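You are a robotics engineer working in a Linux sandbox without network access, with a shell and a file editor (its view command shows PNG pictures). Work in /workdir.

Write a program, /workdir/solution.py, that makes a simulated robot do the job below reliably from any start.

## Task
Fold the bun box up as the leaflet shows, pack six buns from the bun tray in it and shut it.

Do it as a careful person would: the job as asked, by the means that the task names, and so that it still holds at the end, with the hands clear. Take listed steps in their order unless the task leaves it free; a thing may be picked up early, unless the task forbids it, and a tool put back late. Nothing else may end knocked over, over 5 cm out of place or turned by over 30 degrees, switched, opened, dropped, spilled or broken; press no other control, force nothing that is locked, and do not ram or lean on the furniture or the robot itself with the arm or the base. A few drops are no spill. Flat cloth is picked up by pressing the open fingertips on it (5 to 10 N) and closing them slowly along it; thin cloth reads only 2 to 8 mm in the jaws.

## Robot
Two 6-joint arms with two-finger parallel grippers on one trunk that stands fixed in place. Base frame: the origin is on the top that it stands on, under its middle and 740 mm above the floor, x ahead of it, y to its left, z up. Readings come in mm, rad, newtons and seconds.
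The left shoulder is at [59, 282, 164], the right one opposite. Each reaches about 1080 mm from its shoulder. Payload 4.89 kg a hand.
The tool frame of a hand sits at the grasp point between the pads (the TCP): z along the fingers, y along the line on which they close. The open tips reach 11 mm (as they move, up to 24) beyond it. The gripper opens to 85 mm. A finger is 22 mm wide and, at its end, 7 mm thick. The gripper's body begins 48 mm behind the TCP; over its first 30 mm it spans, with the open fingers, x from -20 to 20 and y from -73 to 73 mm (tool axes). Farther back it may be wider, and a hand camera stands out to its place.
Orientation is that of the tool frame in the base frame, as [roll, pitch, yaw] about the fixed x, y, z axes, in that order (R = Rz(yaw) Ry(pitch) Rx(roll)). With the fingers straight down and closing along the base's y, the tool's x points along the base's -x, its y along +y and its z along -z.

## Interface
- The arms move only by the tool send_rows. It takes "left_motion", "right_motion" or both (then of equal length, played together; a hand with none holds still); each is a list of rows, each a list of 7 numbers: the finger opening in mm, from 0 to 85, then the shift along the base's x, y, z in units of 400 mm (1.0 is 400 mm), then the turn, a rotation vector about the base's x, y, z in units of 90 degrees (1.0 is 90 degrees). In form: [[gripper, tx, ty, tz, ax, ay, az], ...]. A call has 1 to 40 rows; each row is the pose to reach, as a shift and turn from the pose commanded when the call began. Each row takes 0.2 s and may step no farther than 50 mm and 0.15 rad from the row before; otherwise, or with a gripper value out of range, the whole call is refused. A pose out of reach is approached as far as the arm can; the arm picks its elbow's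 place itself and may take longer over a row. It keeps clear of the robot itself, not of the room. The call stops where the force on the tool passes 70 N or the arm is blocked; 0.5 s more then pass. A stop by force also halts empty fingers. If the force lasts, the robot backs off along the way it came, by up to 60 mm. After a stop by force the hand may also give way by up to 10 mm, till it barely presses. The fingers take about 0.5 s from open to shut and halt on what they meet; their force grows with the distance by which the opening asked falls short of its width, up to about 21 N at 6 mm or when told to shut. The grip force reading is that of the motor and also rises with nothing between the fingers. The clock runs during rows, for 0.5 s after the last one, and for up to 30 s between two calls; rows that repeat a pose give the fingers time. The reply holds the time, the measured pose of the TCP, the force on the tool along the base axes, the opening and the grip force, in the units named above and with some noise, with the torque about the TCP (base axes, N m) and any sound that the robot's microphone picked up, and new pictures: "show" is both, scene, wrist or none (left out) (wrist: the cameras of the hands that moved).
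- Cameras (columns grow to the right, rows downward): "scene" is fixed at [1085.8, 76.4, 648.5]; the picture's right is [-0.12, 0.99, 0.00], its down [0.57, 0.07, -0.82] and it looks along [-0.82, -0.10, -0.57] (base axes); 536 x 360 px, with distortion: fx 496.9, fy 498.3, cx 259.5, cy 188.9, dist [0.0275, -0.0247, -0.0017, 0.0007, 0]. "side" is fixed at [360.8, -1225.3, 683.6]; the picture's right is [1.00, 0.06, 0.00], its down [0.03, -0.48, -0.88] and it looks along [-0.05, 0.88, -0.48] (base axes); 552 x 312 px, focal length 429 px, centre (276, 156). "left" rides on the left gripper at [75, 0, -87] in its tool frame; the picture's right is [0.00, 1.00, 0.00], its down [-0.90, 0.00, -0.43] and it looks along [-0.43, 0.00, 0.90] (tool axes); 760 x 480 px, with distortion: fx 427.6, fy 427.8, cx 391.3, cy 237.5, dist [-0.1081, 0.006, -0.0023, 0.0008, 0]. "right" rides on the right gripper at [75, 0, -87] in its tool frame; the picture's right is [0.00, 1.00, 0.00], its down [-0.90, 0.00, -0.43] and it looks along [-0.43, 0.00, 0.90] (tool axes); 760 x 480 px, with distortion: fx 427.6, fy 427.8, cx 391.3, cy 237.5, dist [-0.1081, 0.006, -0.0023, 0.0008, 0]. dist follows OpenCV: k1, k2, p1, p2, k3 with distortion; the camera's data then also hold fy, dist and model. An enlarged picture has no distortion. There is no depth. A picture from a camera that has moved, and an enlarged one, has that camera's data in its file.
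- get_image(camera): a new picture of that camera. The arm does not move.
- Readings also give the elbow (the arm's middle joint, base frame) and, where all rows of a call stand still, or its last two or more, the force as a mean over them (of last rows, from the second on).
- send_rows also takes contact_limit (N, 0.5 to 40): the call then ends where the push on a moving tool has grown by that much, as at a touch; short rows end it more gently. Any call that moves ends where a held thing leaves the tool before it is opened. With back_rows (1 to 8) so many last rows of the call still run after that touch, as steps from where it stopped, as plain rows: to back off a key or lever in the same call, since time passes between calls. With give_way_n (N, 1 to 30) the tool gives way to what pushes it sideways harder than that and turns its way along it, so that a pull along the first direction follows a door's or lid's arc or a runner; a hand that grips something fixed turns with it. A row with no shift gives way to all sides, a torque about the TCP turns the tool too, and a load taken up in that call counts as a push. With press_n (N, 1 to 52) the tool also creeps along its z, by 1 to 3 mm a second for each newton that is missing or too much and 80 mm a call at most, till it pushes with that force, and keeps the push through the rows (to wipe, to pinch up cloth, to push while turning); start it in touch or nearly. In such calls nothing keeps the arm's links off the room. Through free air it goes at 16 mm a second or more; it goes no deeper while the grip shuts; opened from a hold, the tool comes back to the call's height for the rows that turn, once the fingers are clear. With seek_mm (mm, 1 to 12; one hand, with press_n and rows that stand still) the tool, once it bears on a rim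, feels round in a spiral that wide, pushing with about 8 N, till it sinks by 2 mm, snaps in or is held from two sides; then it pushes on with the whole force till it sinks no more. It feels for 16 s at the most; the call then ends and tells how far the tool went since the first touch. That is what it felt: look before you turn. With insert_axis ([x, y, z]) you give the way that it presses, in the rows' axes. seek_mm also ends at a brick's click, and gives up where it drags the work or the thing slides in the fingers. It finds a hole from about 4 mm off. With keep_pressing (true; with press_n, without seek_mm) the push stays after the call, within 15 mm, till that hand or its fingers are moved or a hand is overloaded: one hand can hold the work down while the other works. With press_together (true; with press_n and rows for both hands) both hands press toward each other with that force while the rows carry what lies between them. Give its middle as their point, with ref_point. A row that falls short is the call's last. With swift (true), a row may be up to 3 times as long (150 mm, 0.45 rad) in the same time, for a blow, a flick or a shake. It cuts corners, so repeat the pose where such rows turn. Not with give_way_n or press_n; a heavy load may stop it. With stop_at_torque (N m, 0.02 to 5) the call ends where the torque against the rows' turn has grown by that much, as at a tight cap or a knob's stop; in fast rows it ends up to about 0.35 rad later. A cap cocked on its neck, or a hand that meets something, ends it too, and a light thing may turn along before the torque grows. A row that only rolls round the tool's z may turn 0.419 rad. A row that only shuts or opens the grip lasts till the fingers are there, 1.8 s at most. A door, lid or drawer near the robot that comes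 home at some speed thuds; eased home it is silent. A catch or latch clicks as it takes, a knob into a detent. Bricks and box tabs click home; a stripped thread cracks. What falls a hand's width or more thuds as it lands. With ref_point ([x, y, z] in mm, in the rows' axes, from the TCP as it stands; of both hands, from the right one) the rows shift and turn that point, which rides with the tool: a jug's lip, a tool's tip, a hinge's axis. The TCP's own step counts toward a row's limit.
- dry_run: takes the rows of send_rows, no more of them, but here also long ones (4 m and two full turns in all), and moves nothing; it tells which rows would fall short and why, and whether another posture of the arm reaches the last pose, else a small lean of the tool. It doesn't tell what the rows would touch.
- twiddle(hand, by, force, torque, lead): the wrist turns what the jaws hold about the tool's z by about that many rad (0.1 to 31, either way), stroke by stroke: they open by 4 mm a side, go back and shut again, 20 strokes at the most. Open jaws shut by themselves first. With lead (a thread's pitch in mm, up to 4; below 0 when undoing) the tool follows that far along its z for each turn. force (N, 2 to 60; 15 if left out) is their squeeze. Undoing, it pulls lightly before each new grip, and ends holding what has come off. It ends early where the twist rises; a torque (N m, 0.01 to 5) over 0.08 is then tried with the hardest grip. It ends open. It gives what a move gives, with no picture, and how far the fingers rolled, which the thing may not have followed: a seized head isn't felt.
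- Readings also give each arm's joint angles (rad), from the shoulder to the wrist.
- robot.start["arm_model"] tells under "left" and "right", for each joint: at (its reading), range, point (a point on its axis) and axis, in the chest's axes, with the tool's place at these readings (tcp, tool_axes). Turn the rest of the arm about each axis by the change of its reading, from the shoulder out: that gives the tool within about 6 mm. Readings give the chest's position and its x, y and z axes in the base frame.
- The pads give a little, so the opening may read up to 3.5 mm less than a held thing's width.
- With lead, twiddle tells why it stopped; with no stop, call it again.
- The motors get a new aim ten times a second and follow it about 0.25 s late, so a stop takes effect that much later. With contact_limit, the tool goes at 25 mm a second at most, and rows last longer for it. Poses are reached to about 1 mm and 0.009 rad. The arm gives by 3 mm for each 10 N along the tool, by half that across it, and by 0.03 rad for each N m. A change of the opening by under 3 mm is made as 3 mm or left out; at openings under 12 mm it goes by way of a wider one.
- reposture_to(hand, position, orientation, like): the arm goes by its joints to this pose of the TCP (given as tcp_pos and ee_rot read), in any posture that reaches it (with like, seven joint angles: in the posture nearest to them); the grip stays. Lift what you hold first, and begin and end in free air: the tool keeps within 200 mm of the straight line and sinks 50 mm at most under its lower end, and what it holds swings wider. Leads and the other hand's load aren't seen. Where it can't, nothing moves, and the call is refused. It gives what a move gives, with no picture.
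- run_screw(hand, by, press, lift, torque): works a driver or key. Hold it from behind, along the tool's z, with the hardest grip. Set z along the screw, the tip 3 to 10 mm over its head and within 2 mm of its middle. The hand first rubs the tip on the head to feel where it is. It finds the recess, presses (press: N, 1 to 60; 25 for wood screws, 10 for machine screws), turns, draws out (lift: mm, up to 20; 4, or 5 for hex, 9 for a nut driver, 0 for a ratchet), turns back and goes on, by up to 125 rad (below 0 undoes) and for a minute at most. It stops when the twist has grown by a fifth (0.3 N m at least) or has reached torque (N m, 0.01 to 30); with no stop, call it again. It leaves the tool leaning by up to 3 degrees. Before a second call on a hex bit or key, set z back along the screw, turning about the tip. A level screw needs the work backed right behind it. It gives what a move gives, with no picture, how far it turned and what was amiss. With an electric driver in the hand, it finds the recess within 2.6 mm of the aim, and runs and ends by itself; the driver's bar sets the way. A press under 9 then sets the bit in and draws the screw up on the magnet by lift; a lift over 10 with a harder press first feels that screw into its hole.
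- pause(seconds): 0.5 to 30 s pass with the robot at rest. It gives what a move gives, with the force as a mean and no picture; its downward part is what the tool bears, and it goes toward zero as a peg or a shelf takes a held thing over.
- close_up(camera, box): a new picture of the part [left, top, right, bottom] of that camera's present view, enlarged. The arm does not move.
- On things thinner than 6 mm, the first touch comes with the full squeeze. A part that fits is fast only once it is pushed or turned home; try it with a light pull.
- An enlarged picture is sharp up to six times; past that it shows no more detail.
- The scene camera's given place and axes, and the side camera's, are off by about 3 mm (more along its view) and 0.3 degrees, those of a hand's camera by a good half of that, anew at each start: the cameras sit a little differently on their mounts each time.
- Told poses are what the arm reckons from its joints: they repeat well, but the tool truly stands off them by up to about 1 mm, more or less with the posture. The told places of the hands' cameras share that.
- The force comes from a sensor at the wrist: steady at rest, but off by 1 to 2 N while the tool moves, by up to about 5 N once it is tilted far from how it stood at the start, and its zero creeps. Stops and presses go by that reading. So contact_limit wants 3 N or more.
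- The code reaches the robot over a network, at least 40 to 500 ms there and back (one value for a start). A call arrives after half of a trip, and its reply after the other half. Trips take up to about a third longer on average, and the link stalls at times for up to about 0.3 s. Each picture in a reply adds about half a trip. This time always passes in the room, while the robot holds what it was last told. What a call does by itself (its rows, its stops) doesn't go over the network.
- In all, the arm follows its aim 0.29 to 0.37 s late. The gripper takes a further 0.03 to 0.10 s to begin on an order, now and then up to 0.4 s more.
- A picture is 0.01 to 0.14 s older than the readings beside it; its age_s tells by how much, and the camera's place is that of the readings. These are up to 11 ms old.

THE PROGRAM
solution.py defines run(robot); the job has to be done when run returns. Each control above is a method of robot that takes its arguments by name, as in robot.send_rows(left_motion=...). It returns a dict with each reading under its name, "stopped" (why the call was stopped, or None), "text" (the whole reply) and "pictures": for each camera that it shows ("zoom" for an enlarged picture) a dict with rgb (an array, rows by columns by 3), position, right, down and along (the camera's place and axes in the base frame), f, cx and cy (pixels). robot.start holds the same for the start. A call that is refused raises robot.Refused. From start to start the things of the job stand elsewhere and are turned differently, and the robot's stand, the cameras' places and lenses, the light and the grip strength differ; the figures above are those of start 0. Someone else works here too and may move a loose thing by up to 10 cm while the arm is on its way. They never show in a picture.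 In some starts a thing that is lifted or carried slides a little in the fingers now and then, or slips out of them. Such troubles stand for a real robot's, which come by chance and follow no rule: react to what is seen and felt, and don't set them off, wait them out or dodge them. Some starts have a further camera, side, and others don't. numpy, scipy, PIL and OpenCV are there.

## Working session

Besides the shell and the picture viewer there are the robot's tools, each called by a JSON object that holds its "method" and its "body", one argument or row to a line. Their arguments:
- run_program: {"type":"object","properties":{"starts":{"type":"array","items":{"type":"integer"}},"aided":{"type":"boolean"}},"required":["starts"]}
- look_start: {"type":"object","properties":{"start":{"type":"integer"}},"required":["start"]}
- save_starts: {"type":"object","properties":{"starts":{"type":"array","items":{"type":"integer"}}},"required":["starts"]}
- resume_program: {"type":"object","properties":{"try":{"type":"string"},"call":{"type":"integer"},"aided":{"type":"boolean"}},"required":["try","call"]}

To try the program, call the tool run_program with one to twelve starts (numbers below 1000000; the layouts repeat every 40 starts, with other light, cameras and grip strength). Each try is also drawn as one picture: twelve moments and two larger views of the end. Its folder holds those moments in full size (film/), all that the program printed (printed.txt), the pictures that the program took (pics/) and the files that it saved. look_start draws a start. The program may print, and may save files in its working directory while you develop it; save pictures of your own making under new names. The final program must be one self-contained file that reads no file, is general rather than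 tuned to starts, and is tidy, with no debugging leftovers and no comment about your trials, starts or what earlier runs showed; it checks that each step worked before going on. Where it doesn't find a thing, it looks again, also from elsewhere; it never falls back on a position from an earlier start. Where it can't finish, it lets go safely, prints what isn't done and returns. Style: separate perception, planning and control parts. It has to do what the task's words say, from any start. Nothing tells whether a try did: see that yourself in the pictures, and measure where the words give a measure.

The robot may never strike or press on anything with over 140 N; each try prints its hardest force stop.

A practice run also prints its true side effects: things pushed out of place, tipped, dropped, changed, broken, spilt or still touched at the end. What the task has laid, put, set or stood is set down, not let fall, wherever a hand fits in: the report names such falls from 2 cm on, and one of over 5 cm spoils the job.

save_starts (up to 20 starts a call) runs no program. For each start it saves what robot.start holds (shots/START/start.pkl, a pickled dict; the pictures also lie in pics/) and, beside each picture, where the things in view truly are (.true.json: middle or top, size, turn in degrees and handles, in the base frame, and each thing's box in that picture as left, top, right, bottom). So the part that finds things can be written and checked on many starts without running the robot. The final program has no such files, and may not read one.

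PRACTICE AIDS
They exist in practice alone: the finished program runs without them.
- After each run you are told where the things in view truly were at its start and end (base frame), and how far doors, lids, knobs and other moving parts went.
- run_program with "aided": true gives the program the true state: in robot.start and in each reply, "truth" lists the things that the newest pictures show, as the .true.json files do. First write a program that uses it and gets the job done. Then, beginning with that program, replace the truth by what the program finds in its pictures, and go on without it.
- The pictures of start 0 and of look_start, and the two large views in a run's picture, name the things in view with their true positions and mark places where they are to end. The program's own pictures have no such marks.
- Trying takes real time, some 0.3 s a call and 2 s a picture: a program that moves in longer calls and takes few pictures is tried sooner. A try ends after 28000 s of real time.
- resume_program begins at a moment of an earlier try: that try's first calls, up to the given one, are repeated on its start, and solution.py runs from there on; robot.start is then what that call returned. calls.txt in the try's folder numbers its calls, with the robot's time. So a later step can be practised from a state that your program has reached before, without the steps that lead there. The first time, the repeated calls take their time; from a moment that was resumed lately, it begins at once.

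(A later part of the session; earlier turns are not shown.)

{"method": "run_program", "body": {
  "starts": [40,41,42,43,44,45,57,58,62,65,76,77]
}}

```text
start 40: the program ran to its end; ended at 7 s after 3 calls; force stops 0; side effects: none; picture: runs/043_start40/film.png
truly, at the start (base frame, mm): bun box middle [188.0, -233.0, 2.0], turned 13.0 degrees; bun middle [361.0, 187.0, 18.0], turned -74.0 degrees; bun box inside top [188.0, -231.0, 3.0], turned 13.0 degrees; bun middle [502.0, 44.0, 18.0], turned 85.0 degrees; bun middle [416.0, 16.0, 18.0], turned 18.0 degrees; bun middle [474.0, 130.0, 18.0], turned -141.0 degrees; bun middle [446.0, 215.0, 18.0], turned -7.0 degrees; bun middle [388.0, 102.0, 18.0], turned 152.0 degrees; spelt name plate middle [753.0, 583.0, 28.0], turned 45.0 degrees; bun box right front ear middle [332.0, -303.0, 2.0], turned to -0.0 degrees (shut 90.0, open 0.0); wheat name plate middle [714.0, 622.0, 28.0], turned 45.0 degrees; bun box right side middle [310.0, -205.0, 2.0], turned to 0.0 degrees (shut 90.0, open 0.0); bun tray middle [431.0, 116.0, 6.0], turned 18.0 degrees; rye starter jar middle [661.0, 675.0, 49.0], turned 45.0 degrees; rye name plate middle [824.0, 654.0, 28.0], turned 45.0 degrees
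truly, at the end (base frame, mm): bun box middle [188.0, -233.0, 2.0], turned 13.0 degrees; bun middle [361.0, 187.0, 18.0], turned -74.0 degrees; bun box inside top [188.0, -231.0, 3.0], turned 13.0 degrees; bun middle [502.0, 44.0, 18.0], turned 85.0 degrees; bun middle [416.0, 16.0, 18.0], turned 18.0 degrees; bun middle [474.0, 130.0, 18.0], turned -141.0 degrees; bun middle [446.0, 215.0, 18.0], turned -7.0 degrees; bun middle [388.0, 102.0, 18.0], turned 152.0 degrees; bun box right front ear middle [332.0, -303.0, 2.0], turned to -0.0 degrees (shut 90.0, open 0.0); bun box right side middle [310.0, -205.0, 2.0], turned to 0.0 degrees (shut 90.0, open 0.0); bun tray middle [431.0, 116.0, 6.0], turned 18.0 degrees; bun box right back ear middle [288.0, -109.0, 2.0], turned to 0.0 degrees (shut 90.0, open 0.0)
truly, parts that move: bun box right front ear turns from 90 (shut) to 0 (open) degrees: -0 at the start, -0 to -0 on the way, -0 at the end; bun box right side turns from 90 (shut) to 0 (open) degrees: 0 at the start, 0 to 0 on the way, 0 at the end; bun box right back ear turns from 90 (shut) to 0 (open) degrees: 0 at the start, 0 to 0 on the way, 0 at the end; bun box front wall turns from 90 (shut) to 0 (open) degrees: -0 at the start, -0 to -0 on the way, -0 at the end; bun box wall top turns from 90 (shut) to 0 (open) degrees: -0 at the start, -0 to -0 on the way, -0 at the end; bun box inner wall turns from 90 (shut) to 0 (open) degrees: -0 at the start, -0 to -0 on the way, -0 at the end

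start 41: the program ran to its end; ended at 9 s after 3 calls; force stops 0; side effects: none; picture: runs/043_start41/film.png
truly, at the start (base frame, mm): bun box middle [35.0, -210.0, 2.0], turned 32.0 degrees; bun middle [234.0, 199.0, 18.0], turned -121.0 degrees; bun box inside top [34.0, -208.0, 3.0], turned 32.0 degrees; bun middle [225.0, -2.0, 18.0], turned 38.0 degrees; bun middle [269.0, 77.0, 18.0], turned 172.0 degrees; bun middle [146.0, 42.0, 18.0], turned -29.0 degrees; bun middle [312.0, 156.0, 18.0], turned -54.0 degrees; bun middle [190.0, 121.0, 18.0], turned 105.0 degrees; spelt name plate middle [682.0, 583.0, 28.0], turned 45.0 degrees; bun box right front ear middle [194.0, -229.0, 2.0], turned to -0.0 degrees (shut 90.0, open 0.0); wheat name plate middle [644.0, 622.0, 28.0], turned 45.0 degrees
truly, at the end (base frame, mm): bun box middle [35.0, -210.0, 2.0], turned 32.0 degrees; bun middle [234.0, 199.0, 18.0], turned -121.0 degrees; bun box inside top [34.0, -208.0, 3.0], turned 32.0 degrees; bun middle [225.0, -2.0, 18.0], turned 38.0 degrees; bun middle [269.0, 77.0, 18.0], turned 172.0 degrees; bun middle [146.0, 42.0, 18.0], turned -29.0 degrees; bun middle [312.0, 156.0, 18.0], turned -54.0 degrees; bun middle [190.0, 121.0, 18.0], turned 105.0 degrees; bun tray middle [229.0, 99.0, 6.0], turned -29.0 degrees; bun box right front ear middle [194.0, -229.0, 2.0], turned to -0.0 degrees (shut 90.0, open 0.0); bun box right side middle [141.0, -144.0, 2.0], turned to 0.0 degrees (shut 90.0, open 0.0)
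truly, parts that move: bun box right front ear turns from 90 (shut) to 0 (open) degrees: -0 at the start, -0 to -0 on the way, -0 at the end; bun box right side turns from 90 (shut) to 0 (open) degrees: 0 at the start, 0 to 0 on the way, 0 at the end

start 42: the program ran to its end; ended at 7 s after 3 calls; force stops 0; side effects: none; picture: runs/043_start42/film.png
truly, at the start (base frame, mm): bun box middle [398.0, -159.0, 2.0], turned 87.0 degrees; bun middle [301.0, 208.0, 18.0], turned 84.0 degrees; bun box inside top [396.0, -159.0, 3.0], turned 87.0 degrees; bun middle [221.0, 249.0, 18.0], turned -50.0 degrees; bun middle [423.0, 247.0, 18.0], turned 151.0 degrees; bun middle [343.0, 288.0, 18.0], turned 17.0 degrees; bun middle [381.0, 167.0, 18.0], turned -142.0 degrees; bun middle [263.0, 329.0, 18.0], turned -117.0 degrees; bun box right front ear middle [504.0, -39.0, 2.0], turned to -0.0 degrees (shut 90.0, open 0.0); bun box inner wall middle [555.0, -166.0, 2.0], turned to -0.0 degrees (shut 90.0, open 0.0); bun box wall top middle [526.0, -165.0, 2.0], turned to -0.0 degrees (shut 90.0, open 0.0); bun box right side middle [404.0, -34.0, 2.0], turned to 0.0 degrees (shut 90.0, open 0.0); bun box front wall middle [498.0, -164.0, 2.0], turned to -0.0 degrees (shut 90.0, open 0.0); bun tray middle [322.0, 248.0, 6.0], turned -117.0 degrees; bun box right back ear middle [305.0, -30.0, 2.0], turned to 0.0 degrees (shut 90.0, open 0.0); bun box left front ear middle [492.0, -288.0, 2.0], turned to -0.0 degrees (shut 90.0, open 0.0)
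truly, at the end (base frame, mm): bun box middle [398.0, -159.0, 2.0], turned 87.0 degrees; bun middle [301.0, 208.0, 18.0], turned 84.0 degrees; bun box inside top [396.0, -159.0, 3.0], turned 87.0 degrees; bun middle [221.0, 249.0, 18.0], turned -50.0 degrees; bun middle [423.0, 247.0, 18.0], turned 151.0 degrees; bun middle [343.0, 288.0, 18.0], turned 17.0 degrees; bun middle [381.0, 167.0, 18.0], turned -142.0 degrees; bun middle [263.0, 329.0, 18.0], turned -117.0 degrees; bun box right side middle [404.0, -34.0, 2.0], turned to 0.0 degrees (shut 90.0, open 0.0); bun box right back ear middle [305.0, -30.0, 2.0], turned to 0.0 degrees (shut 90.0, open 0.0); bun box back wall middle [298.0, -154.0, 2.0], turned to -0.0 degrees (shut 90.0, open 0.0); bun box right front ear middle [504.0, -39.0, 2.0], turned to -0.0 degrees (shut 90.0, open 0.0); bun box right lid wing middle [206.0, -36.0, 2.0], turned to 0.0 degrees (shut 90.0, open 0.0); bun box front wall middle [498.0, -164.0, 2.0], turned to -0.0 degrees (shut 90.0, open 0.0); bun box lid middle [204.0, -150.0, 2.0], turned to -0.0 degrees (shut 90.0, open 0.0); bun tray middle [322.0, 248.0, 6.0], turned -117.0 degrees
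truly, parts that move: bun box right front ear turns from 90 (shut) to 0 (open) degrees: -0 at the start, -0 to -0 on the way, -0 at the end; bun box inner wall turns from 90 (shut) to 0 (open) degrees: -0 at the start, -0 to -0 on the way, -0 at the end; bun box wall top turns from 90 (shut) to 0 (open) degrees: -0 at the start, -0 to -0 on the way, -0 at the end; bun box right side turns from 90 (shut) to 0 (open) degrees: 0 at the start, 0 to 0 on the way, 0 at the end; bun box front wall turns from 90 (shut) to 0 (open) degrees: -0 at the start, -0 to -0 on the way, -0 at the end; bun box right back ear turns from 90 (shut) to 0 (open) degrees: 0 at the start, 0 to 0 on the way, 0 at the end; bun box left front ear turns from 90 (shut) to 0 (open) degrees: -0 at the start, -0 to -0 on the way, -0 at the end; bun box back wall turns from 90 (shut) to 0 (open) degrees: -0 at the start, -0 to -0 on the way, -0 at the end

start 43: the program ran to its end; ended at 8 s after 3 calls; force stops 0; side effects: none; picture: runs/043_start43/film.png
truly, at the start (base frame, mm): bun box middle [81.0, -184.0, 2.0], turned 24.0 degrees; bun middle [475.0, 178.0, 18.0], turned 156.0 degrees; bun box inside top [81.0, -182.0, 3.0], turned 24.0 degrees; bun middle [393.0, 215.0, 18.0], turned -137.0 degrees; bun middle [438.0, 96.0, 18.0], turned -70.0 degrees; bun middle [356.0, 133.0, 18.0], turned -3.0 degrees; bun middle [400.0, 14.0, 18.0], turned 64.0 degrees; bun middle [318.0, 52.0, 18.0], turned 131.0 degrees; bun box right front ear middle [235.0, -226.0, 2.0], turned to -0.0 degrees (shut 90.0, open 0.0); bun tray middle [397.0, 115.0, 6.0], turned 156.0 degrees; bun box right side middle [196.0, -134.0, 2.0], turned to 0.0 degrees (shut 90.0, open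 0.0)
truly, at the end (base frame, mm): bun box middle [81.0, -184.0, 2.0], turned 24.0 degrees; bun middle [475.0, 178.0, 18.0], turned 156.0 degrees; bun box inside top [81.0, -182.0, 3.0], turned 24.0 degrees; bun middle [393.0, 215.0, 18.0], turned -137.0 degrees; bun middle [438.0, 96.0, 18.0], turned -70.0 degrees; bun middle [356.0, 133.0, 18.0], turned -3.0 degrees; bun middle [400.0, 14.0, 18.0], turned 64.0 degrees; bun middle [318.0, 52.0, 18.0], turned 131.0 degrees; bun box right front ear middle [235.0, -226.0, 2.0], turned to -0.0 degrees (shut 90.0, open 0.0); bun box right side middle [196.0, -134.0, 2.0], turned to 0.0 degrees (shut 90.0, open 0.0); bun box right back ear middle [156.0, -43.0, 2.0], turned to 0.0 degrees (shut 90.0, open 0.0); bun box front wall middle [121.0, -275.0, 2.0], turned to -0.0 degrees (shut 90.0, open 0.0); bun box wall top middle [133.0, -302.0, 2.0], turned to -0.0 degrees (shut 90.0, open 0.0); bun box inner wall middle [144.0, -328.0, 2.0], turned to -0.0 degrees (shut 90.0, open 0.0); bun tray middle [397.0, 115.0, 6.0], turned 156.0 degrees
truly, parts that move: bun box right front ear turns from 90 (shut) to 0 (open) degrees: -0 at the start, -0 to -0 on the way, -0 at the end; bun box right side turns from 90 (shut) to 0 (open) degrees: 0 at the start, 0 to 0 on the way, 0 at the end; bun box right back ear turns from 90 (shut) to 0 (open) degrees: 0 at the start, 0 to 0 on the way, 0 at the end; bun box wall top turns from 90 (shut) to 0 (open) degrees: -0 at the start, -0 to -0 on the way, -0 at the end; bun box inner wall turns from 90 (shut) to 0 (open) degrees: -0 at the start, -0 to -0 on the way, -0 at the end; bun box front wall turns from 90 (shut) to 0 (open) degrees: -0 at the start, -0 to -0 on the way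, -0 at the end

start 44: the program ran to its end; ended at 8 s after 3 calls; force stops 0; side effects: none; picture: runs/043_start44/film.png
truly, at the start (base frame, mm): bun box middle [113.0, -94.0, 2.0], turned 51.0 degrees; bun middle [335.0, 164.0, 18.0], turned -114.0 degrees; bun box inside top [112.0, -93.0, 3.0], turned 51.0 degrees; bun middle [500.0, 92.0, 18.0], turned 154.0 degrees; bun middle [299.0, 81.0, 18.0], turned -47.0 degrees; bun middle [464.0, 9.0, 18.0], turned -139.0 degrees; bun middle [381.0, 45.0, 18.0], turned 87.0 degrees; bun middle [417.0, 128.0, 18.0], turned 20.0 degrees; spelt name plate middle [753.0, 583.0, 28.0], turned 45.0 degrees; wheat name plate middle [714.0, 622.0, 28.0], turned 45.0 degrees; rye starter jar middle [661.0, 675.0, 49.0], turned 45.0 degrees; rye name plate middle [824.0, 654.0, 28.0], turned 45.0 degrees; parts board middle [700.0, 707.0, 10.0], turned 45.0 degrees; barley name plate middle [785.0, 693.0, 28.0], turned 45.0 degrees; wheat starter jar middle [594.0, 742.0, 49.0], turned 45.0 degrees; spelt starter jar middle [732.0, 746.0, 49.0], turned 45.0 degrees
truly, at the end (base frame, mm): bun box middle [113.0, -94.0, 2.0], turned 51.0 degrees; bun middle [335.0, 164.0, 18.0], turned -114.0 degrees; bun box inside top [112.0, -93.0, 3.0], turned 51.0 degrees; bun middle [500.0, 92.0, 18.0], turned 154.0 degrees; bun middle [299.0, 81.0, 18.0], turned -47.0 degrees; bun middle [464.0, 9.0, 18.0], turned -139.0 degrees; bun middle [381.0, 45.0, 18.0], turned 87.0 degrees; bun middle [417.0, 128.0, 18.0], turned 20.0 degrees; bun box right front ear middle [269.0, -60.0, 2.0], turned to -0.0 degrees (shut 90.0, open 0.0); bun box inner wall middle [235.0, -193.0, 2.0], turned to -0.0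 degrees (shut 90.0, open 0.0); bun box wall top middle [213.0, -175.0, 2.0], turned to -0.0 degrees (shut 90.0, open 0.0); bun box front wall middle [191.0, -157.0, 2.0], turned to -0.0 degrees (shut 90.0, open 0.0); bun tray middle [399.0, 87.0, 6.0], turned -114.0 degrees
truly, parts that move: bun box right front ear turns from 90 (shut) to 0 (open) degrees: -0 at the start, -0 to -0 on the way, -0 at the end; bun box inner wall turns from 90 (shut) to 0 (open) degrees: -0 at the start, -0 to -0 on the way, -0 at the end; bun box wall top turns from 90 (shut) to 0 (open) degrees: -0 at the start, -0 to -0 on the way, -0 at the end; bun box front wall turns from 90 (shut) to 0 (open) degrees: -0 at the start, -0 to -0 on the way, -0 at the end

start 45: the program ran to its end; ended at 7 s after 3 calls; force stops 0; side effects: none; picture: runs/043_start45/film.png
truly, at the start (base frame, mm): bun box middle [143.0, -253.0, 2.0], turned 41.0 degrees; bun middle [267.0, 19.0, 18.0], turned -15.0 degrees; bun box inside top [142.0, -252.0, 3.0], turned 41.0 degrees; bun middle [315.0, 193.0, 18.0], turned -107.0 degrees; bun middle [402.0, 169.0, 18.0], turned -40.0 degrees; bun middle [291.0, 106.0, 18.0], turned 119.0 degrees; bun middle [354.0, -5.0, 18.0], turned 52.0 degrees; bun middle [378.0, 82.0, 18.0], turned -174.0 degrees; bun tray middle [334.0, 94.0, 6.0], turned -15.0 degrees; bun box right front ear middle [302.0, -248.0, 2.0], turned to -0.0 degrees (shut 90.0, open 0.0)
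truly, at the end (base frame, mm): bun box middle [143.0, -253.0, 2.0], turned 41.0 degrees; bun middle [267.0, 19.0, 18.0], turned -15.0 degrees; bun box inside top [142.0, -252.0, 3.0], turned 41.0 degrees; bun middle [315.0, 193.0, 18.0], turned -107.0 degrees; bun middle [402.0, 169.0, 18.0], turned -40.0 degrees; bun middle [291.0, 106.0, 18.0], turned 119.0 degrees; bun middle [354.0, -5.0, 18.0], turned 52.0 degrees; bun middle [378.0, 82.0, 18.0], turned -174.0 degrees; bun box right front ear middle [302.0, -248.0, 2.0], turned to -0.0 degrees (shut 90.0, open 0.0); bun tray middle [334.0, 94.0, 6.0], turned -15.0 degrees; bun box inner wall middle [245.0, -372.0, 2.0], turned to -0.0 degrees (shut 90.0, open 0.0); bun box wall top middle [227.0, -351.0, 2.0], turned to -0.0 degrees (shut 90.0, open 0.0); bun box right side middle [237.0, -172.0, 2.0], turned to 0.0 degrees (shut 90.0, open 0.0); bun box front wall middle [208.0, -329.0, 2.0], turned to -0.0 degrees (shut 90.0, open 0.0)
truly, parts that move: bun box right front ear turns from 90 (shut) to 0 (open) degrees: -0 at the start, -0 to -0 on the way, -0 at the end; bun box inner wall turns from 90 (shut) to 0 (open) degrees: -0 at the start, -0 to -0 on the way, -0 at the end; bun box wall top turns from 90 (shut) to 0 (open) degrees: -0 at the start, -0 to -0 on the way, -0 at the end; bun box front wall turns from 90 (shut) to 0 (open) degrees: -0 at the start, -0 to -0 on the way, -0 at the end; bun box right side turns from 90 (shut) to 0 (open) degrees: 0 at the start, 0 to 0 on the way, 0 at the end

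start 57: the program ran to its end; ended at 7 s after 3 calls; force stops 0; side effects: none; picture: runs/043_start57/film.png
truly, at the start (base frame, mm): bun box middle [204.0, -125.0, 2.0], turned 73.0 degrees; bun middle [116.0, 170.0, 18.0], turned 92.0 degrees; bun box inside top [202.0, -125.0, 3.0], turned 73.0 degrees; bun middle [61.0, 284.0, 18.0], turned -109.0 degrees; bun middle [201.0, 140.0, 18.0], turned -134.0 degrees; bun middle [31.0, 199.0, 18.0], turned -42.0 degrees; bun middle [231.0, 225.0, 18.0], turned 159.0 degrees; bun middle [146.0, 255.0, 18.0], turned 25.0 degrees; bun box right front ear middle [335.0, -35.0, 2.0], turned to -0.0 degrees (shut 90.0, open 0.0); bun box right side middle [240.0, -6.0, 2.0], turned to 0.0 degrees (shut 90.0, open 0.0); bun box inner wall middle [354.0, -171.0, 2.0], turned to -0.0 degrees (shut 90.0, open 0.0); bun box wall top middle [327.0, -162.0, 2.0], turned to -0.0 degrees (shut 90.0, open 0.0); bun box front wall middle [300.0, -154.0, 2.0], turned to -0.0 degrees (shut 90.0, open 0.0); bun box right back ear middle [145.0, 22.0, 2.0], turned to 0.0 degrees (shut 90.0, open 0.0); bun tray middle [131.0, 212.0, 6.0], turned -109.0 degrees
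truly, at the end (base frame, mm): bun box middle [204.0, -125.0, 2.0], turned 73.0 degrees; bun middle [116.0, 170.0, 18.0], turned 92.0 degrees; bun box inside top [202.0, -125.0, 3.0], turned 73.0 degrees; bun middle [61.0, 284.0, 18.0], turned -109.0 degrees; bun middle [201.0, 140.0, 18.0], turned -134.0 degrees; bun middle [31.0, 199.0, 18.0], turned -42.0 degrees; bun middle [231.0, 225.0, 18.0], turned 159.0 degrees; bun middle [146.0, 255.0, 18.0], turned 25.0 degrees; bun box right side middle [240.0, -6.0, 2.0], turned to 0.0 degrees (shut 90.0, open 0.0); bun box right front ear middle [335.0, -35.0, 2.0], turned to -0.0 degrees (shut 90.0, open 0.0); bun box right back ear middle [145.0, 22.0, 2.0], turned to 0.0 degrees (shut 90.0, open 0.0); bun box front wall middle [300.0, -154.0, 2.0], turned to -0.0 degrees (shut 90.0, open 0.0); bun box wall top middle [327.0, -162.0, 2.0], turned to -0.0 degrees (shut 90.0, open 0.0); bun box inner wall middle [354.0, -171.0, 2.0], turned to -0.0 degrees (shut 90.0, open 0.0); bun box back wall middle [108.0, -97.0, 2.0], turned to -0.0 degrees (shut 90.0, open 0.0); bun box right lid wing middle [48.0, 40.0, 2.0], turned to 0.0 degrees (shut 90.0, open 0.0)
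truly, parts that move: bun box right front ear turns from 90 (shut) to 0 (open) degrees: -0 at the start, -0 to -0 on the way, -0 at the end; bun box right side turns from 90 (shut) to 0 (open) degrees: 0 at the start, 0 to 0 on the way, 0 at the end; bun box inner wall turns from 90 (shut) to 0 (open) degrees: -0 at the start, -0 to -0 on the way, -0 at the end; bun box wall top turns from 90 (shut) to 0 (open) degrees: -0 at the start, -0 to -0 on the way, -0 at the end; bun box front wall turns from 90 (shut) to 0 (open) degrees: -0 at the start, -0 to -0 on the way, -0 at the end; bun box right back ear turns from 90 (shut) to 0 (open) degrees: 0 at the start, 0 to 0 on the way, 0 at the end; bun box back wall turns from 90 (shut) to 0 (open) degrees: -0 at the start, -0 to -0 on the way, -0 at the end; bun box right lid wing turns from 90 (shut) to 0 (open) degrees: 0 at the start, 0 to 0 on the way, 0 at the end

start 58: the program ran to its end; ended at 7 s after 3 calls; force stops 0; side effects: none; picture: runs/043_start58/film.png
truly, at the start (base frame, mm): bun box middle [207.0, -122.0, 2.0], turned 128.0 degrees; bun middle [422.0, 179.0, 18.0], turned 106.0 degrees; bun box inside top [205.0, -123.0, 3.0], turned 128.0 degrees; bun middle [337.0, 151.0, 18.0], turned 173.0 degrees; bun middle [309.0, 237.0, 18.0], turned 39.0 degrees; bun middle [366.0, 350.0, 18.0], turned -162.0 degrees; bun middle [394.0, 265.0, 18.0], turned -28.0 degrees; bun middle [280.0, 322.0, 18.0], turned -95.0 degrees; bun box inner wall middle [330.0, -25.0, 2.0], turned to -0.0 degrees (shut 90.0, open 0.0); bun box wall top middle [308.0, -42.0, 2.0], turned to -0.0 degrees (shut 90.0, open 0.0); bun box front wall middle [285.0, -60.0, 2.0], turned to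 -0.0 degrees (shut 90.0, open 0.0); bun box left front ear middle [362.0, -158.0, 2.0], turned to -0.0 degrees (shut 90.0, open 0.0); bun tray middle [351.0, 251.0, 6.0], turned -162.0 degrees; bun box right front ear middle [209.0, 38.0, 2.0], turned to -0.0 degrees (shut 90.0, open 0.0); bun box left side middle [283.0, -220.0, 2.0], turned to 0.0 degrees (shut 90.0, open 0.0); bun box right side middle [130.0, -23.0, 2.0], turned to 0.0 degrees (shut 90.0, open 0.0)
truly, at the end (base frame, mm): bun box middle [207.0, -122.0, 2.0], turned 128.0 degrees; bun middle [422.0, 179.0, 18.0], turned 106.0 degrees; bun box inside top [205.0, -123.0, 3.0], turned 128.0 degrees; bun middle [337.0, 151.0, 18.0], turned 173.0 degrees; bun middle [309.0, 237.0, 18.0], turned 39.0 degrees; bun middle [366.0, 350.0, 18.0], turned -162.0 degrees; bun middle [394.0, 265.0, 18.0], turned -28.0 degrees; bun middle [280.0, 322.0, 18.0], turned -95.0 degrees; bun box front wall middle [285.0, -60.0, 2.0], turned to -0.0 degrees (shut 90.0, open 0.0); bun box wall top middle [308.0, -42.0, 2.0], turned to -0.0 degrees (shut 90.0, open 0.0); bun box inner wall middle [330.0, -25.0, 2.0], turned to -0.0 degrees (shut 90.0, open 0.0); bun box right front ear middle [209.0, 38.0, 2.0], turned to -0.0 degrees (shut 90.0, open 0.0); bun box right side middle [130.0, -23.0, 2.0], turned to 0.0 degrees (shut 90.0, open 0.0); bun box left front ear middle [362.0, -158.0, 2.0], turned to -0.0 degrees (shut 90.0, open 0.0); bun box left side middle [283.0, -220.0, 2.0], turned to 0.0 degrees (shut 90.0, open 0.0); bun box back wall middle [128.0, -183.0, 2.0], turned to -0.0 degrees (shut 90.0, open 0.0)
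truly, parts that move: bun box inner wall turns from 90 (shut) to 0 (open) degrees: -0 at the start, -0 to -0 on the way, -0 at the end; bun box wall top turns from 90 (shut) to 0 (open) degrees: -0 at the start, -0 to -0 on the way, -0 at the end; bun box front wall turns from 90 (shut) to 0 (open) degrees: -0 at the start, -0 to -0 on the way, -0 at the end; bun box left front ear turns from 90 (shut) to 0 (open) degrees: -0 at the start, -0 to -0 on the way, -0 at the end; bun box right front ear turns from 90 (shut) to 0 (open) degrees: -0 at the start, -0 to -0 on the way, -0 at the end; bun box left side turns from 90 (shut) to 0 (open) degrees: 0 at the start, 0 to 0 on the way, 0 at the end; bun box right side turns from 90 (shut) to 0 (open) degrees: 0 at the start, 0 to 0 on the way, 0 at the end; bun box back wall turns from 90 (shut) to 0 (open) degrees: -0 at the start, -0 to -0 on the way, -0 at the end

start 62: the program ran to its end; ended at 7 s after 3 calls; force stops 0; side effects: none; picture: runs/043_start62/film.png
truly, at the start (base frame, mm): bun box middle [311.0, 159.0, 2.0], turned 121.0 degrees; bun middle [361.0, 640.0, 18.0], turned 2.0 degrees; bun box inside top [310.0, 158.0, 3.0], turned 121.0 degrees; bun middle [444.0, 480.0, 18.0], turned 94.0 degrees; bun middle [281.0, 599.0, 18.0], turned -65.0 degrees; bun middle [402.0, 560.0, 18.0], turned -132.0 degrees; bun middle [364.0, 439.0, 18.0], turned 27.0 degrees; bun middle [323.0, 519.0, 18.0], turned 161.0 degrees; bun box left front ear middle [461.0, 103.0, 2.0], turned to -0.0 degrees (shut 90.0, open 0.0); bun box left side middle [375.0, 52.0, 2.0], turned to 0.0 degrees (shut 90.0, open 0.0); rye starter jar middle [140.0, 1095.0, 49.0], turned 90.0 degrees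; bun box front wall middle [397.0, 210.0, 2.0], turned to -0.0 degrees (shut 90.0, open 0.0); bun box wall top middle [422.0, 225.0, 2.0], turned to -0.0 degrees (shut 90.0, open 0.0); wheat name plate middle [215.0, 1095.0, 28.0], turned 90.0 degrees; bun box inner wall middle [446.0, 239.0, 2.0], turned to -0.0 degrees (shut 90.0, open 0.0); spelt name plate middle [270.0, 1095.0, 28.0], turned 90.0 degrees
truly, at the end (base frame, mm): bun box middle [311.0, 159.0, 2.0], turned 121.0 degrees; bun middle [361.0, 640.0, 18.0], turned 2.0 degrees; bun box inside top [310.0, 158.0, 3.0], turned 121.0 degrees; bun middle [444.0, 480.0, 18.0], turned 94.0 degrees; bun middle [281.0, 599.0, 18.0], turned -65.0 degrees; bun middle [402.0, 560.0, 18.0], turned -132.0 degrees; bun middle [364.0, 439.0, 18.0], turned 27.0 degrees; bun middle [323.0, 519.0, 18.0], turned 161.0 degrees; bun box left back ear middle [289.0, 1.0, 2.0], turned to 0.0 degrees (shut 90.0, open 0.0); bun box left lid wing middle [200.0, -40.0, 2.0], turned to 0.0 degrees (shut 90.0, open 0.0); bun box left side middle [375.0, 52.0, 2.0], turned to 0.0 degrees (shut 90.0, open 0.0); bun box back wall middle [225.0, 108.0, 2.0], turned to -0.0 degrees (shut 90.0, open 0.0); bun box lid middle [144.0, 59.0, 2.0], turned to 0.0 degrees (shut 90.0, open 0.0); bun box lid flap middle [67.0, 13.0, 2.0], turned to 0.0 degrees (shut 90.0, open 0.0); bun box left front ear middle [461.0, 103.0, 2.0], turned to -0.0 degrees (shut 90.0, open 0.0)
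truly, parts that move: bun box left front ear turns from 90 (shut) to 0 (open) degrees: -0 at the start, -0 to -0 on the way, -0 at the end; bun box left side turns from 90 (shut) to 0 (open) degrees: 0 at the start, 0 to 0 on the way, 0 at the end; bun box front wall turns from 90 (shut) to 0 (open) degrees: -0 at the start, -0 to -0 on the way, -0 at the end; bun box wall top turns from 90 (shut) to 0 (open) degrees: -0 at the start, -0 to -0 on the way, -0 at the end; bun box inner wall turns from 90 (shut) to 0 (open) degrees: -0 at the start, -0 to -0 on the way, -0 at the end; bun box left back ear turns from 90 (shut) to 0 (open) degrees: 0 at the start, 0 to 0 on the way, 0 at the end; bun box back wall turns from 90 (shut) to 0 (open) degrees: -0 at the start, -0 to -0 on the way, -0 at the end; bun box left lid wing turns from 90 (shut) to 0 (open) degrees: 0 at the start, 0 to 0 on the way, 0 at the end

start 65: the program ran to its end; ended at 7 s after 3 calls; force stops 0; side effects: none; picture: runs/043_start65/film.png
truly, at the start (base frame, mm): bun box middle [183.0, -227.0, 2.0], turned -63.0 degrees; bun middle [285.0, -523.0, 18.0], turned -33.0 degrees; bun box inside top [184.0, -226.0, 3.0], turned -63.0 degrees; bun middle [462.0, -555.0, 18.0], turned -125.0 degrees; bun middle [478.0, -467.0, 18.0], turned 168.0 degrees; bun middle [374.0, -539.0, 18.0], turned 101.0 degrees; bun middle [390.0, -451.0, 18.0], turned 34.0 degrees; bun middle [301.0, -434.0, 18.0], turned -100.0 degrees; bun box leaflet middle [593.0, -2.0, 133.0], turned -52.0 degrees; bun box lid flap middle [437.0, -99.0, 2.0], turned to 0.0 degrees (shut 90.0, open 0.0); bun box lid middle [356.0, -140.0, 2.0], turned to 0.0 degrees (shut 90.0, open 0.0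); bun box right lid wing middle [410.0, -240.0, 2.0], turned to 0.0 degrees (shut 90.0, open 0.0); bun box left lid wing middle [308.0, -37.0, 2.0], turned to 0.0 degrees (shut 90.0, open 0.0); bun box back wall middle [272.0, -182.0, 2.0], turned to -0.0 degrees (shut 90.0, open 0.0); bun box right back ear middle [327.0, -294.0, 2.0], turned to 0.0 degrees (shut 90.0, open 0.0); bun box left back ear middle [215.0, -71.0, 2.0], turned to 0.0 degrees (shut 90.0, open 0.0)
truly, at the end (base frame, mm): bun box middle [183.0, -227.0, 2.0], turned -63.0 degrees; bun middle [285.0, -523.0, 18.0], turned -33.0 degrees; bun box inside top [184.0, -226.0, 3.0], turned -63.0 degrees; bun middle [462.0, -555.0, 18.0], turned -125.0 degrees; bun middle [478.0, -467.0, 18.0], turned 168.0 degrees; bun middle [374.0, -539.0, 18.0], turned 101.0 degrees; bun middle [390.0, -451.0, 18.0], turned 34.0 degrees; bun middle [301.0, -434.0, 18.0], turned -100.0 degrees; bun box leaflet middle [593.0, -2.0, 133.0], turned -52.0 degrees; bun box left lid wing middle [308.0, -37.0, 2.0], turned to 0.0 degrees (shut 90.0, open 0.0); bun box lid flap middle [437.0, -99.0, 2.0], turned to 0.0 degrees (shut 90.0, open 0.0); bun box lid middle [356.0, -140.0, 2.0], turned to 0.0 degrees (shut 90.0, open 0.0); bun box left back ear middle [215.0, -71.0, 2.0], turned to 0.0 degrees (shut 90.0, open 0.0); bun box back wall middle [272.0, -182.0, 2.0], turned to -0.0 degrees (shut 90.0, open 0.0); bun box right lid wing middle [410.0, -240.0, 2.0], turned to 0.0 degrees (shut 90.0, open 0.0); bun box left side middle [127.0, -116.0, 2.0], turned to 0.0 degrees (shut 90.0, open 0.0)
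truly, parts that move: bun box lid flap turns from 90 (shut) to 0 (open) degrees: 0 at the start, 0 to 0 on the way, 0 at the end; bun box lid turns from 90 (shut) to 0 (open) degrees: 0 at the start, 0 to 0 on the way, 0 at the end; bun box right lid wing turns from 90 (shut) to 0 (open) degrees: 0 at the start, 0 to 0 on the way, 0 at the end; bun box left lid wing turns from 90 (shut) to 0 (open) degrees: 0 at the start, 0 to 0 on the way, 0 at the end; bun box back wall turns from 90 (shut) to 0 (open) degrees: -0 at the start, -0 to -0 on the way, -0 at the end; bun box right back ear turns from 90 (shut) to 0 (open) degrees: 0 at the start, 0 to 0 on the way, 0 at the end; bun box left back ear turns from 90 (shut) to 0 (open) degrees: 0 at the start, 0 to 0 on the way, 0 at the end; bun box left side turns from 90 (shut) to 0 (open) degrees: 0 at the start, 0 to 0 on the way, 0 at the end

start 76: the program ran to its end; ended at 7 s after 3 calls; force stops 0; side effects: none; picture: runs/043_start76/film.png
truly, at the start (base frame, mm): bun box middle [262.0, -109.0, 2.0], turned 92.0 degrees; bun middle [80.0, 261.0, 18.0], turned 71.0 degrees; bun box inside top [260.0, -109.0, 3.0], turned 92.0 degrees; bun middle [179.0, 181.0, 18.0], turned -130.0 degrees; bun middle [268.0, 189.0, 18.0], turned 96.0 degrees; bun middle [260.0, 279.0, 18.0], turned 163.0 degrees; bun middle [89.0, 172.0, 18.0], turned 4.0 degrees; bun middle [170.0, 270.0, 18.0], turned -63.0 degrees; bun box right front ear middle [357.0, 20.0, 2.0], turned to -0.0 degrees (shut 90.0, open 0.0); bun box inner wall middle [419.0, -102.0, 2.0], turned to -0.0 degrees (shut 90.0, open 0.0); bun box wall top middle [391.0, -103.0, 2.0], turned to -0.0 degrees (shut 90.0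, open 0.0); bun box front wall middle [362.0, -104.0, 2.0], turned to -0.0 degrees (shut 90.0, open 0.0); bun box right side middle [257.0, 16.0, 2.0], turned to 0.0 degrees (shut 90.0, open 0.0); bun box left front ear middle [367.0, -229.0, 2.0], turned to -0.0 degrees (shut 90.0, open 0.0); bun box right back ear middle [158.0, 11.0, 2.0], turned to 0.0 degrees (shut 90.0, open 0.0); bun box left side middle [268.0, -233.0, 2.0], turned to 0.0 degrees (shut 90.0, open 0.0)
truly, at the end (base frame, mm): bun box middle [262.0, -109.0, 2.0], turned 92.0 degrees; bun middle [80.0, 261.0, 18.0], turned 71.0 degrees; bun box inside top [260.0, -109.0, 3.0], turned 92.0 degrees; bun middle [179.0, 181.0, 18.0], turned -130.0 degrees; bun middle [268.0, 189.0, 18.0], turned 96.0 degrees; bun middle [260.0, 279.0, 18.0], turned 163.0 degrees; bun middle [89.0, 172.0, 18.0], turned 4.0 degrees; bun middle [170.0, 270.0, 18.0], turned -63.0 degrees; bun box right side middle [257.0, 16.0, 2.0], turned to 0.0 degrees (shut 90.0, open 0.0); bun box right front ear middle [357.0, 20.0, 2.0], turned to -0.0 degrees (shut 90.0, open 0.0); bun box front wall middle [362.0, -104.0, 2.0], turned to -0.0 degrees (shut 90.0, open 0.0); bun box right back ear middle [158.0, 11.0, 2.0], turned to 0.0 degrees (shut 90.0, open 0.0); bun box wall top middle [391.0, -103.0, 2.0], turned to -0.0 degrees (shut 90.0, open 0.0); bun box back wall middle [162.0, -113.0, 2.0], turned to -0.0 degrees (shut 90.0, open 0.0); bun box inner wall middle [419.0, -102.0, 2.0], turned to -0.0 degrees (shut 90.0, open 0.0); bun tray middle [174.0, 225.0, 6.0], turned 96.0 degrees
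truly, parts that move: bun box right front ear turns from 90 (shut) to 0 (open) degrees: -0 at the start, -0 to -0 on the way, -0 at the end; bun box inner wall turns from 90 (shut) to 0 (open) degrees: -0 at the start, -0 to -0 on the way, -0 at the end; bun box wall top turns from 90 (shut) to 0 (open) degrees: -0 at the start, -0 to -0 on the way, -0 at the end; bun box front wall turns from 90 (shut) to 0 (open) degrees: -0 at the start, -0 to -0 on the way, -0 at the end; bun box right side turns from 90 (shut) to 0 (open) degrees: 0 at the start, 0 to 0 on the way, 0 at the end; bun box left front ear turns from 90 (shut) to 0 (open) degrees: -0 at the start, -0 to -0 on the way, -0 at the end; bun box right back ear turns from 90 (shut) to 0 (open) degrees: 0 at the start, 0 to 0 on the way, 0 at the end; bun box left side turns from 90 (shut) to 0 (open) degrees: 0 at the start, 0 to 0 on the way, 0 at the end

start 77: the program ran to its end; ended at 7 s after 3 calls; force stops 0; side effects: none; picture: runs/043_start77/film.png
truly, at the start (base frame, mm): bun box middle [13.0, 164.0, 2.0], turned -93.0 degrees; bun middle [269.0, -124.0, 18.0], turned 167.0 degrees; bun box inside top [14.0, 164.0, 3.0], turned -93.0 degrees; bun middle [195.0, -227.0, 18.0], turned -126.0 degrees; bun middle [106.0, -242.0, 18.0], turned 8.0 degrees; bun middle [180.0, -139.0, 18.0], turned -59.0 degrees; bun middle [92.0, -154.0, 18.0], turned 75.0 degrees; bun middle [284.0, -212.0, 18.0], turned 100.0 degrees; bun box leaflet middle [534.0, 75.0, 133.0], turned -90.0 degrees; bun box lid flap middle [296.0, 147.0, 2.0], turned to 0.0 degrees (shut 90.0, open 0.0); bun box right lid wing middle [203.0, 38.0, 2.0], turned to 0.0 degrees (shut 90.0, open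 0.0); bun box lid middle [206.0, 152.0, 2.0], turned to -0.0 degrees (shut 90.0, open 0.0); bun tray middle [188.0, -183.0, 6.0], turned 100.0 degrees
truly, at the end (base frame, mm): bun box middle [13.0, 164.0, 2.0], turned -93.0 degrees; bun middle [269.0, -124.0, 18.0], turned 167.0 degrees; bun box inside top [14.0, 164.0, 3.0], turned -93.0 degrees; bun middle [195.0, -227.0, 18.0], turned -126.0 degrees; bun middle [106.0, -242.0, 18.0], turned 8.0 degrees; bun middle [180.0, -139.0, 18.0], turned -59.0 degrees; bun middle [92.0, -154.0, 18.0], turned 75.0 degrees; bun middle [284.0, -212.0, 18.0], turned 100.0 degrees; bun box leaflet middle [534.0, 75.0, 133.0], turned -90.0 degrees; bun box right lid wing middle [203.0, 38.0, 2.0], turned to 0.0 degrees (shut 90.0, open 0.0); bun box lid flap middle [296.0, 147.0, 2.0], turned to 0.0 degrees (shut 90.0, open 0.0); bun box lid middle [206.0, 152.0, 2.0], turned to -0.0 degrees (shut 90.0, open 0.0); bun box right back ear middle [104.0, 34.0, 2.0], turned to 0.0 degrees (shut 90.0, open 0.0)
truly, parts that move: bun box lid flap turns from 90 (shut) to 0 (open) degrees: 0 at the start, 0 to 0 on the way, 0 at the end; bun box right lid wing turns from 90 (shut) to 0 (open) degrees: 0 at the start, 0 to 0 on the way, 0 at the end; bun box lid turns from 90 (shut) to 0 (open) degrees: -0 at the start, -0 to -0 on the way, -0 at the end; bun box right back ear turns from 90 (shut) to 0 (open) degrees: 0 at the start, 0 to 0 on the way, 0 at the end; bun box left lid wing turns from 90 (shut) to 0 (open) degrees: 0 at the start, 0 to 0 on the way, 0 at the end; bun box back wall turns from 90 (shut) to 0 (open) degrees: -0 at the start, -0 to -0 on the way, -0 at the end
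```

```bash
cd /workdir; cat runs/043_*/log.txt | grep -v '^None' | awk '{print}' | head -60; ls runs/043_start40/pics
```

```text
left 26 [612.8 267.8 291.9] 51.741884069258134 23.518022346582768 14.08796922645147
right 26 [ 526.1 -264.   290.5] 68.38553464234315 11.131387216519494 -16.10178523230413
left 58 [517.8 239.4 381.2] 36.55112488862301 29.655224031435 8.41658653603945
right 58 [ 432.4 -231.7  379.8] 56.21741192730572 15.997015056277696 -9.658963953347948
left 26 [492.2 213.5 261. ] 74.65476372406623 9.558375387259634 17.511486282453205
right 26 [ 412.5 -194.6  310.2] 78.56897321098212 -0.6128708357264793 -20.542430404460895
left 58 [396.2 188.8 350.3] 63.36332031606946 13.806138930791926 10.538087507039881
right 58 [ 316.5 -169.6  399.5] 67.55009861006755 4.143726648663858 -12.458570422061896
left 26 [389.1 306.4 319.9] 86.32643584085571 -10.981779532610716 18.961421303475586
right 26 [456.3 -29.2 271.8] 58.55042132512868 20.806947326423447 -15.783026297299388
left 58 [304.4 254.9 409.2] 76.01166150398005 -5.9572649180541575 11.451332966972668
right 58 [358.6 -46.2 361.1] 44.982790835422556 26.050806448543707 -9.461297939476319
left 26 [456.2 260.7 341. ] 72.20981582390539 1.148956791124014 18.182118851696156
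right 26 [ 417.8 -183.4  275. ] 81.62519119012565 1.4722873164763877 -20.29616859135473
left 58 [364.  224.2 430.3] 60.40990116733634 6.461256918842131 10.959298500208236
right 58 [ 321.2 -161.5  364.3] 70.9655982388057 5.718607546065058 -12.300852577027456
left 26 [537.6 360.6 282. ] 70.76825603920433 10.135996204158609 14.061540537789416
right 26 [ 528.9 -178.2  267.7] 64.918910570699 16.545528188790485 -16.435166041809527
left 58 [450.1 313.8 371.3] 58.90021557387317 14.846018809639459 8.400379150174045
right 58 [ 431.1 -162.2  357. ] 52.409605209470314 21.305288194225454 -9.8661283962859
left 26 [435.  140.6 317.7] 69.50295012763297 6.863930805286871 19.199761219063816
right 26 [ 549.2 -336.1  268.7] 69.9426738806483 12.435890223444268 -14.397478193564112
left 58 [336.4 130.2 407. ] 57.4307843589817 11.940553481590799 11.602386487419656
right 58 [ 459.6 -293.7  358. ] 58.04349025390641 17.009096647148006 -8.606572420934974
left 26 [323.8 475.7 334.5] 84.54960998695478 -20.81967301726465 7.619644784281106
right 26 [371.8  22.7 273.5] 61.08166882544846 18.753802533596524 -14.83521340154735
left 58 [265.4 395.6 423.8] 80.99270922222321 -15.12849267201065 4.509796758455488
right 58 [279.1 -12.6 362.8] 47.91973334665502 23.85191579773486 -8.875843500396456
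left 26 [395.2 466.1 347.9] 81.52492118466255 -10.396519032390849 10.491939511646315
right 26 [372.3  -1.2 294.2] 62.28549145658246 15.574380588704134 -16.05660125998665
left 58 [327.2 394.  437.2] 70.75033314442571 -4.882324081700904 6.2313325944335665
right 58 [277.5 -30.2 383.5] 49.223145114441266 20.80169705818084 -9.63092055423117
left 26 [187.3 815.  330.1] 41.60044202521783 2.8063528972817893 -8.344990792533226
right 26 [371.6  22.9 304.4] 56.820664116284505 18.561467786922492 -14.8282990909192
left 58 [168.6 717.6 419.4] 41.60044202521601 8.154675424268808 -4.942905561264205
right 58 [279.  -12.5 393.7] 42.698194525493896 24.325667677297226 -8.871584846336516
left 26 [453.9 -58.4 261.4] 44.91018007459944 31.039690084631868 12.829847196711274
right 26 [ 188.  -808.2  321.4] 41.73792202318566 1.9366879359672813 8.36293473823955
left 58 [361.6 -22.2 350.7] 27.95489580288563 37.78898967448869 7.647614586200235
right 58 [ 169.  -710.9  410.7] 41.73792202318383 7.127428945742824 4.953632842758755
left 26 [325.9 508.9 263.5] 80.3681588323422 -18.449425473238314 5.716665932735371
right 26 [372.3  -0.1 288.3] 62.9159896098173 15.753147863293004 -16.002516284523555
left 58 [270.5 426.7 352.8] 80.36815883234402 -13.59328950891641 3.3777949283299114
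right 58 [277.6 -29.5 377.6] 49.98364646828932 20.875931226292348 -9.597363364938579
left 26 [372.3  13.6 323.6] 60.1096193521183 13.928500222053506 16.69493613943649
right 26 [ 397.5 -413.1  356.9] 80.79223618285862 -11.047731382859489 -13.372545406345244
left 58 [276.5  39.3 412.9] 46.54927050190266 19.611998959671322 10.027862765008546
right 58 [ 323.8 -346.7  446.2] 69.9776548504649 -5.453015159995213 -7.978682496267511
000_left.json
000_left.png
000_right.json
000_right.png
000_scene.json
000_scene.png
000_side.json
000_side.png
001_left.json
001_left.png
001_right.json
001_right.png
001_scene.json
001_scene.png
002_left.json
002_left.png
002_right.json
002_right.png
002_scene.json
002_scene.png
003_side.json
003_side.png
```

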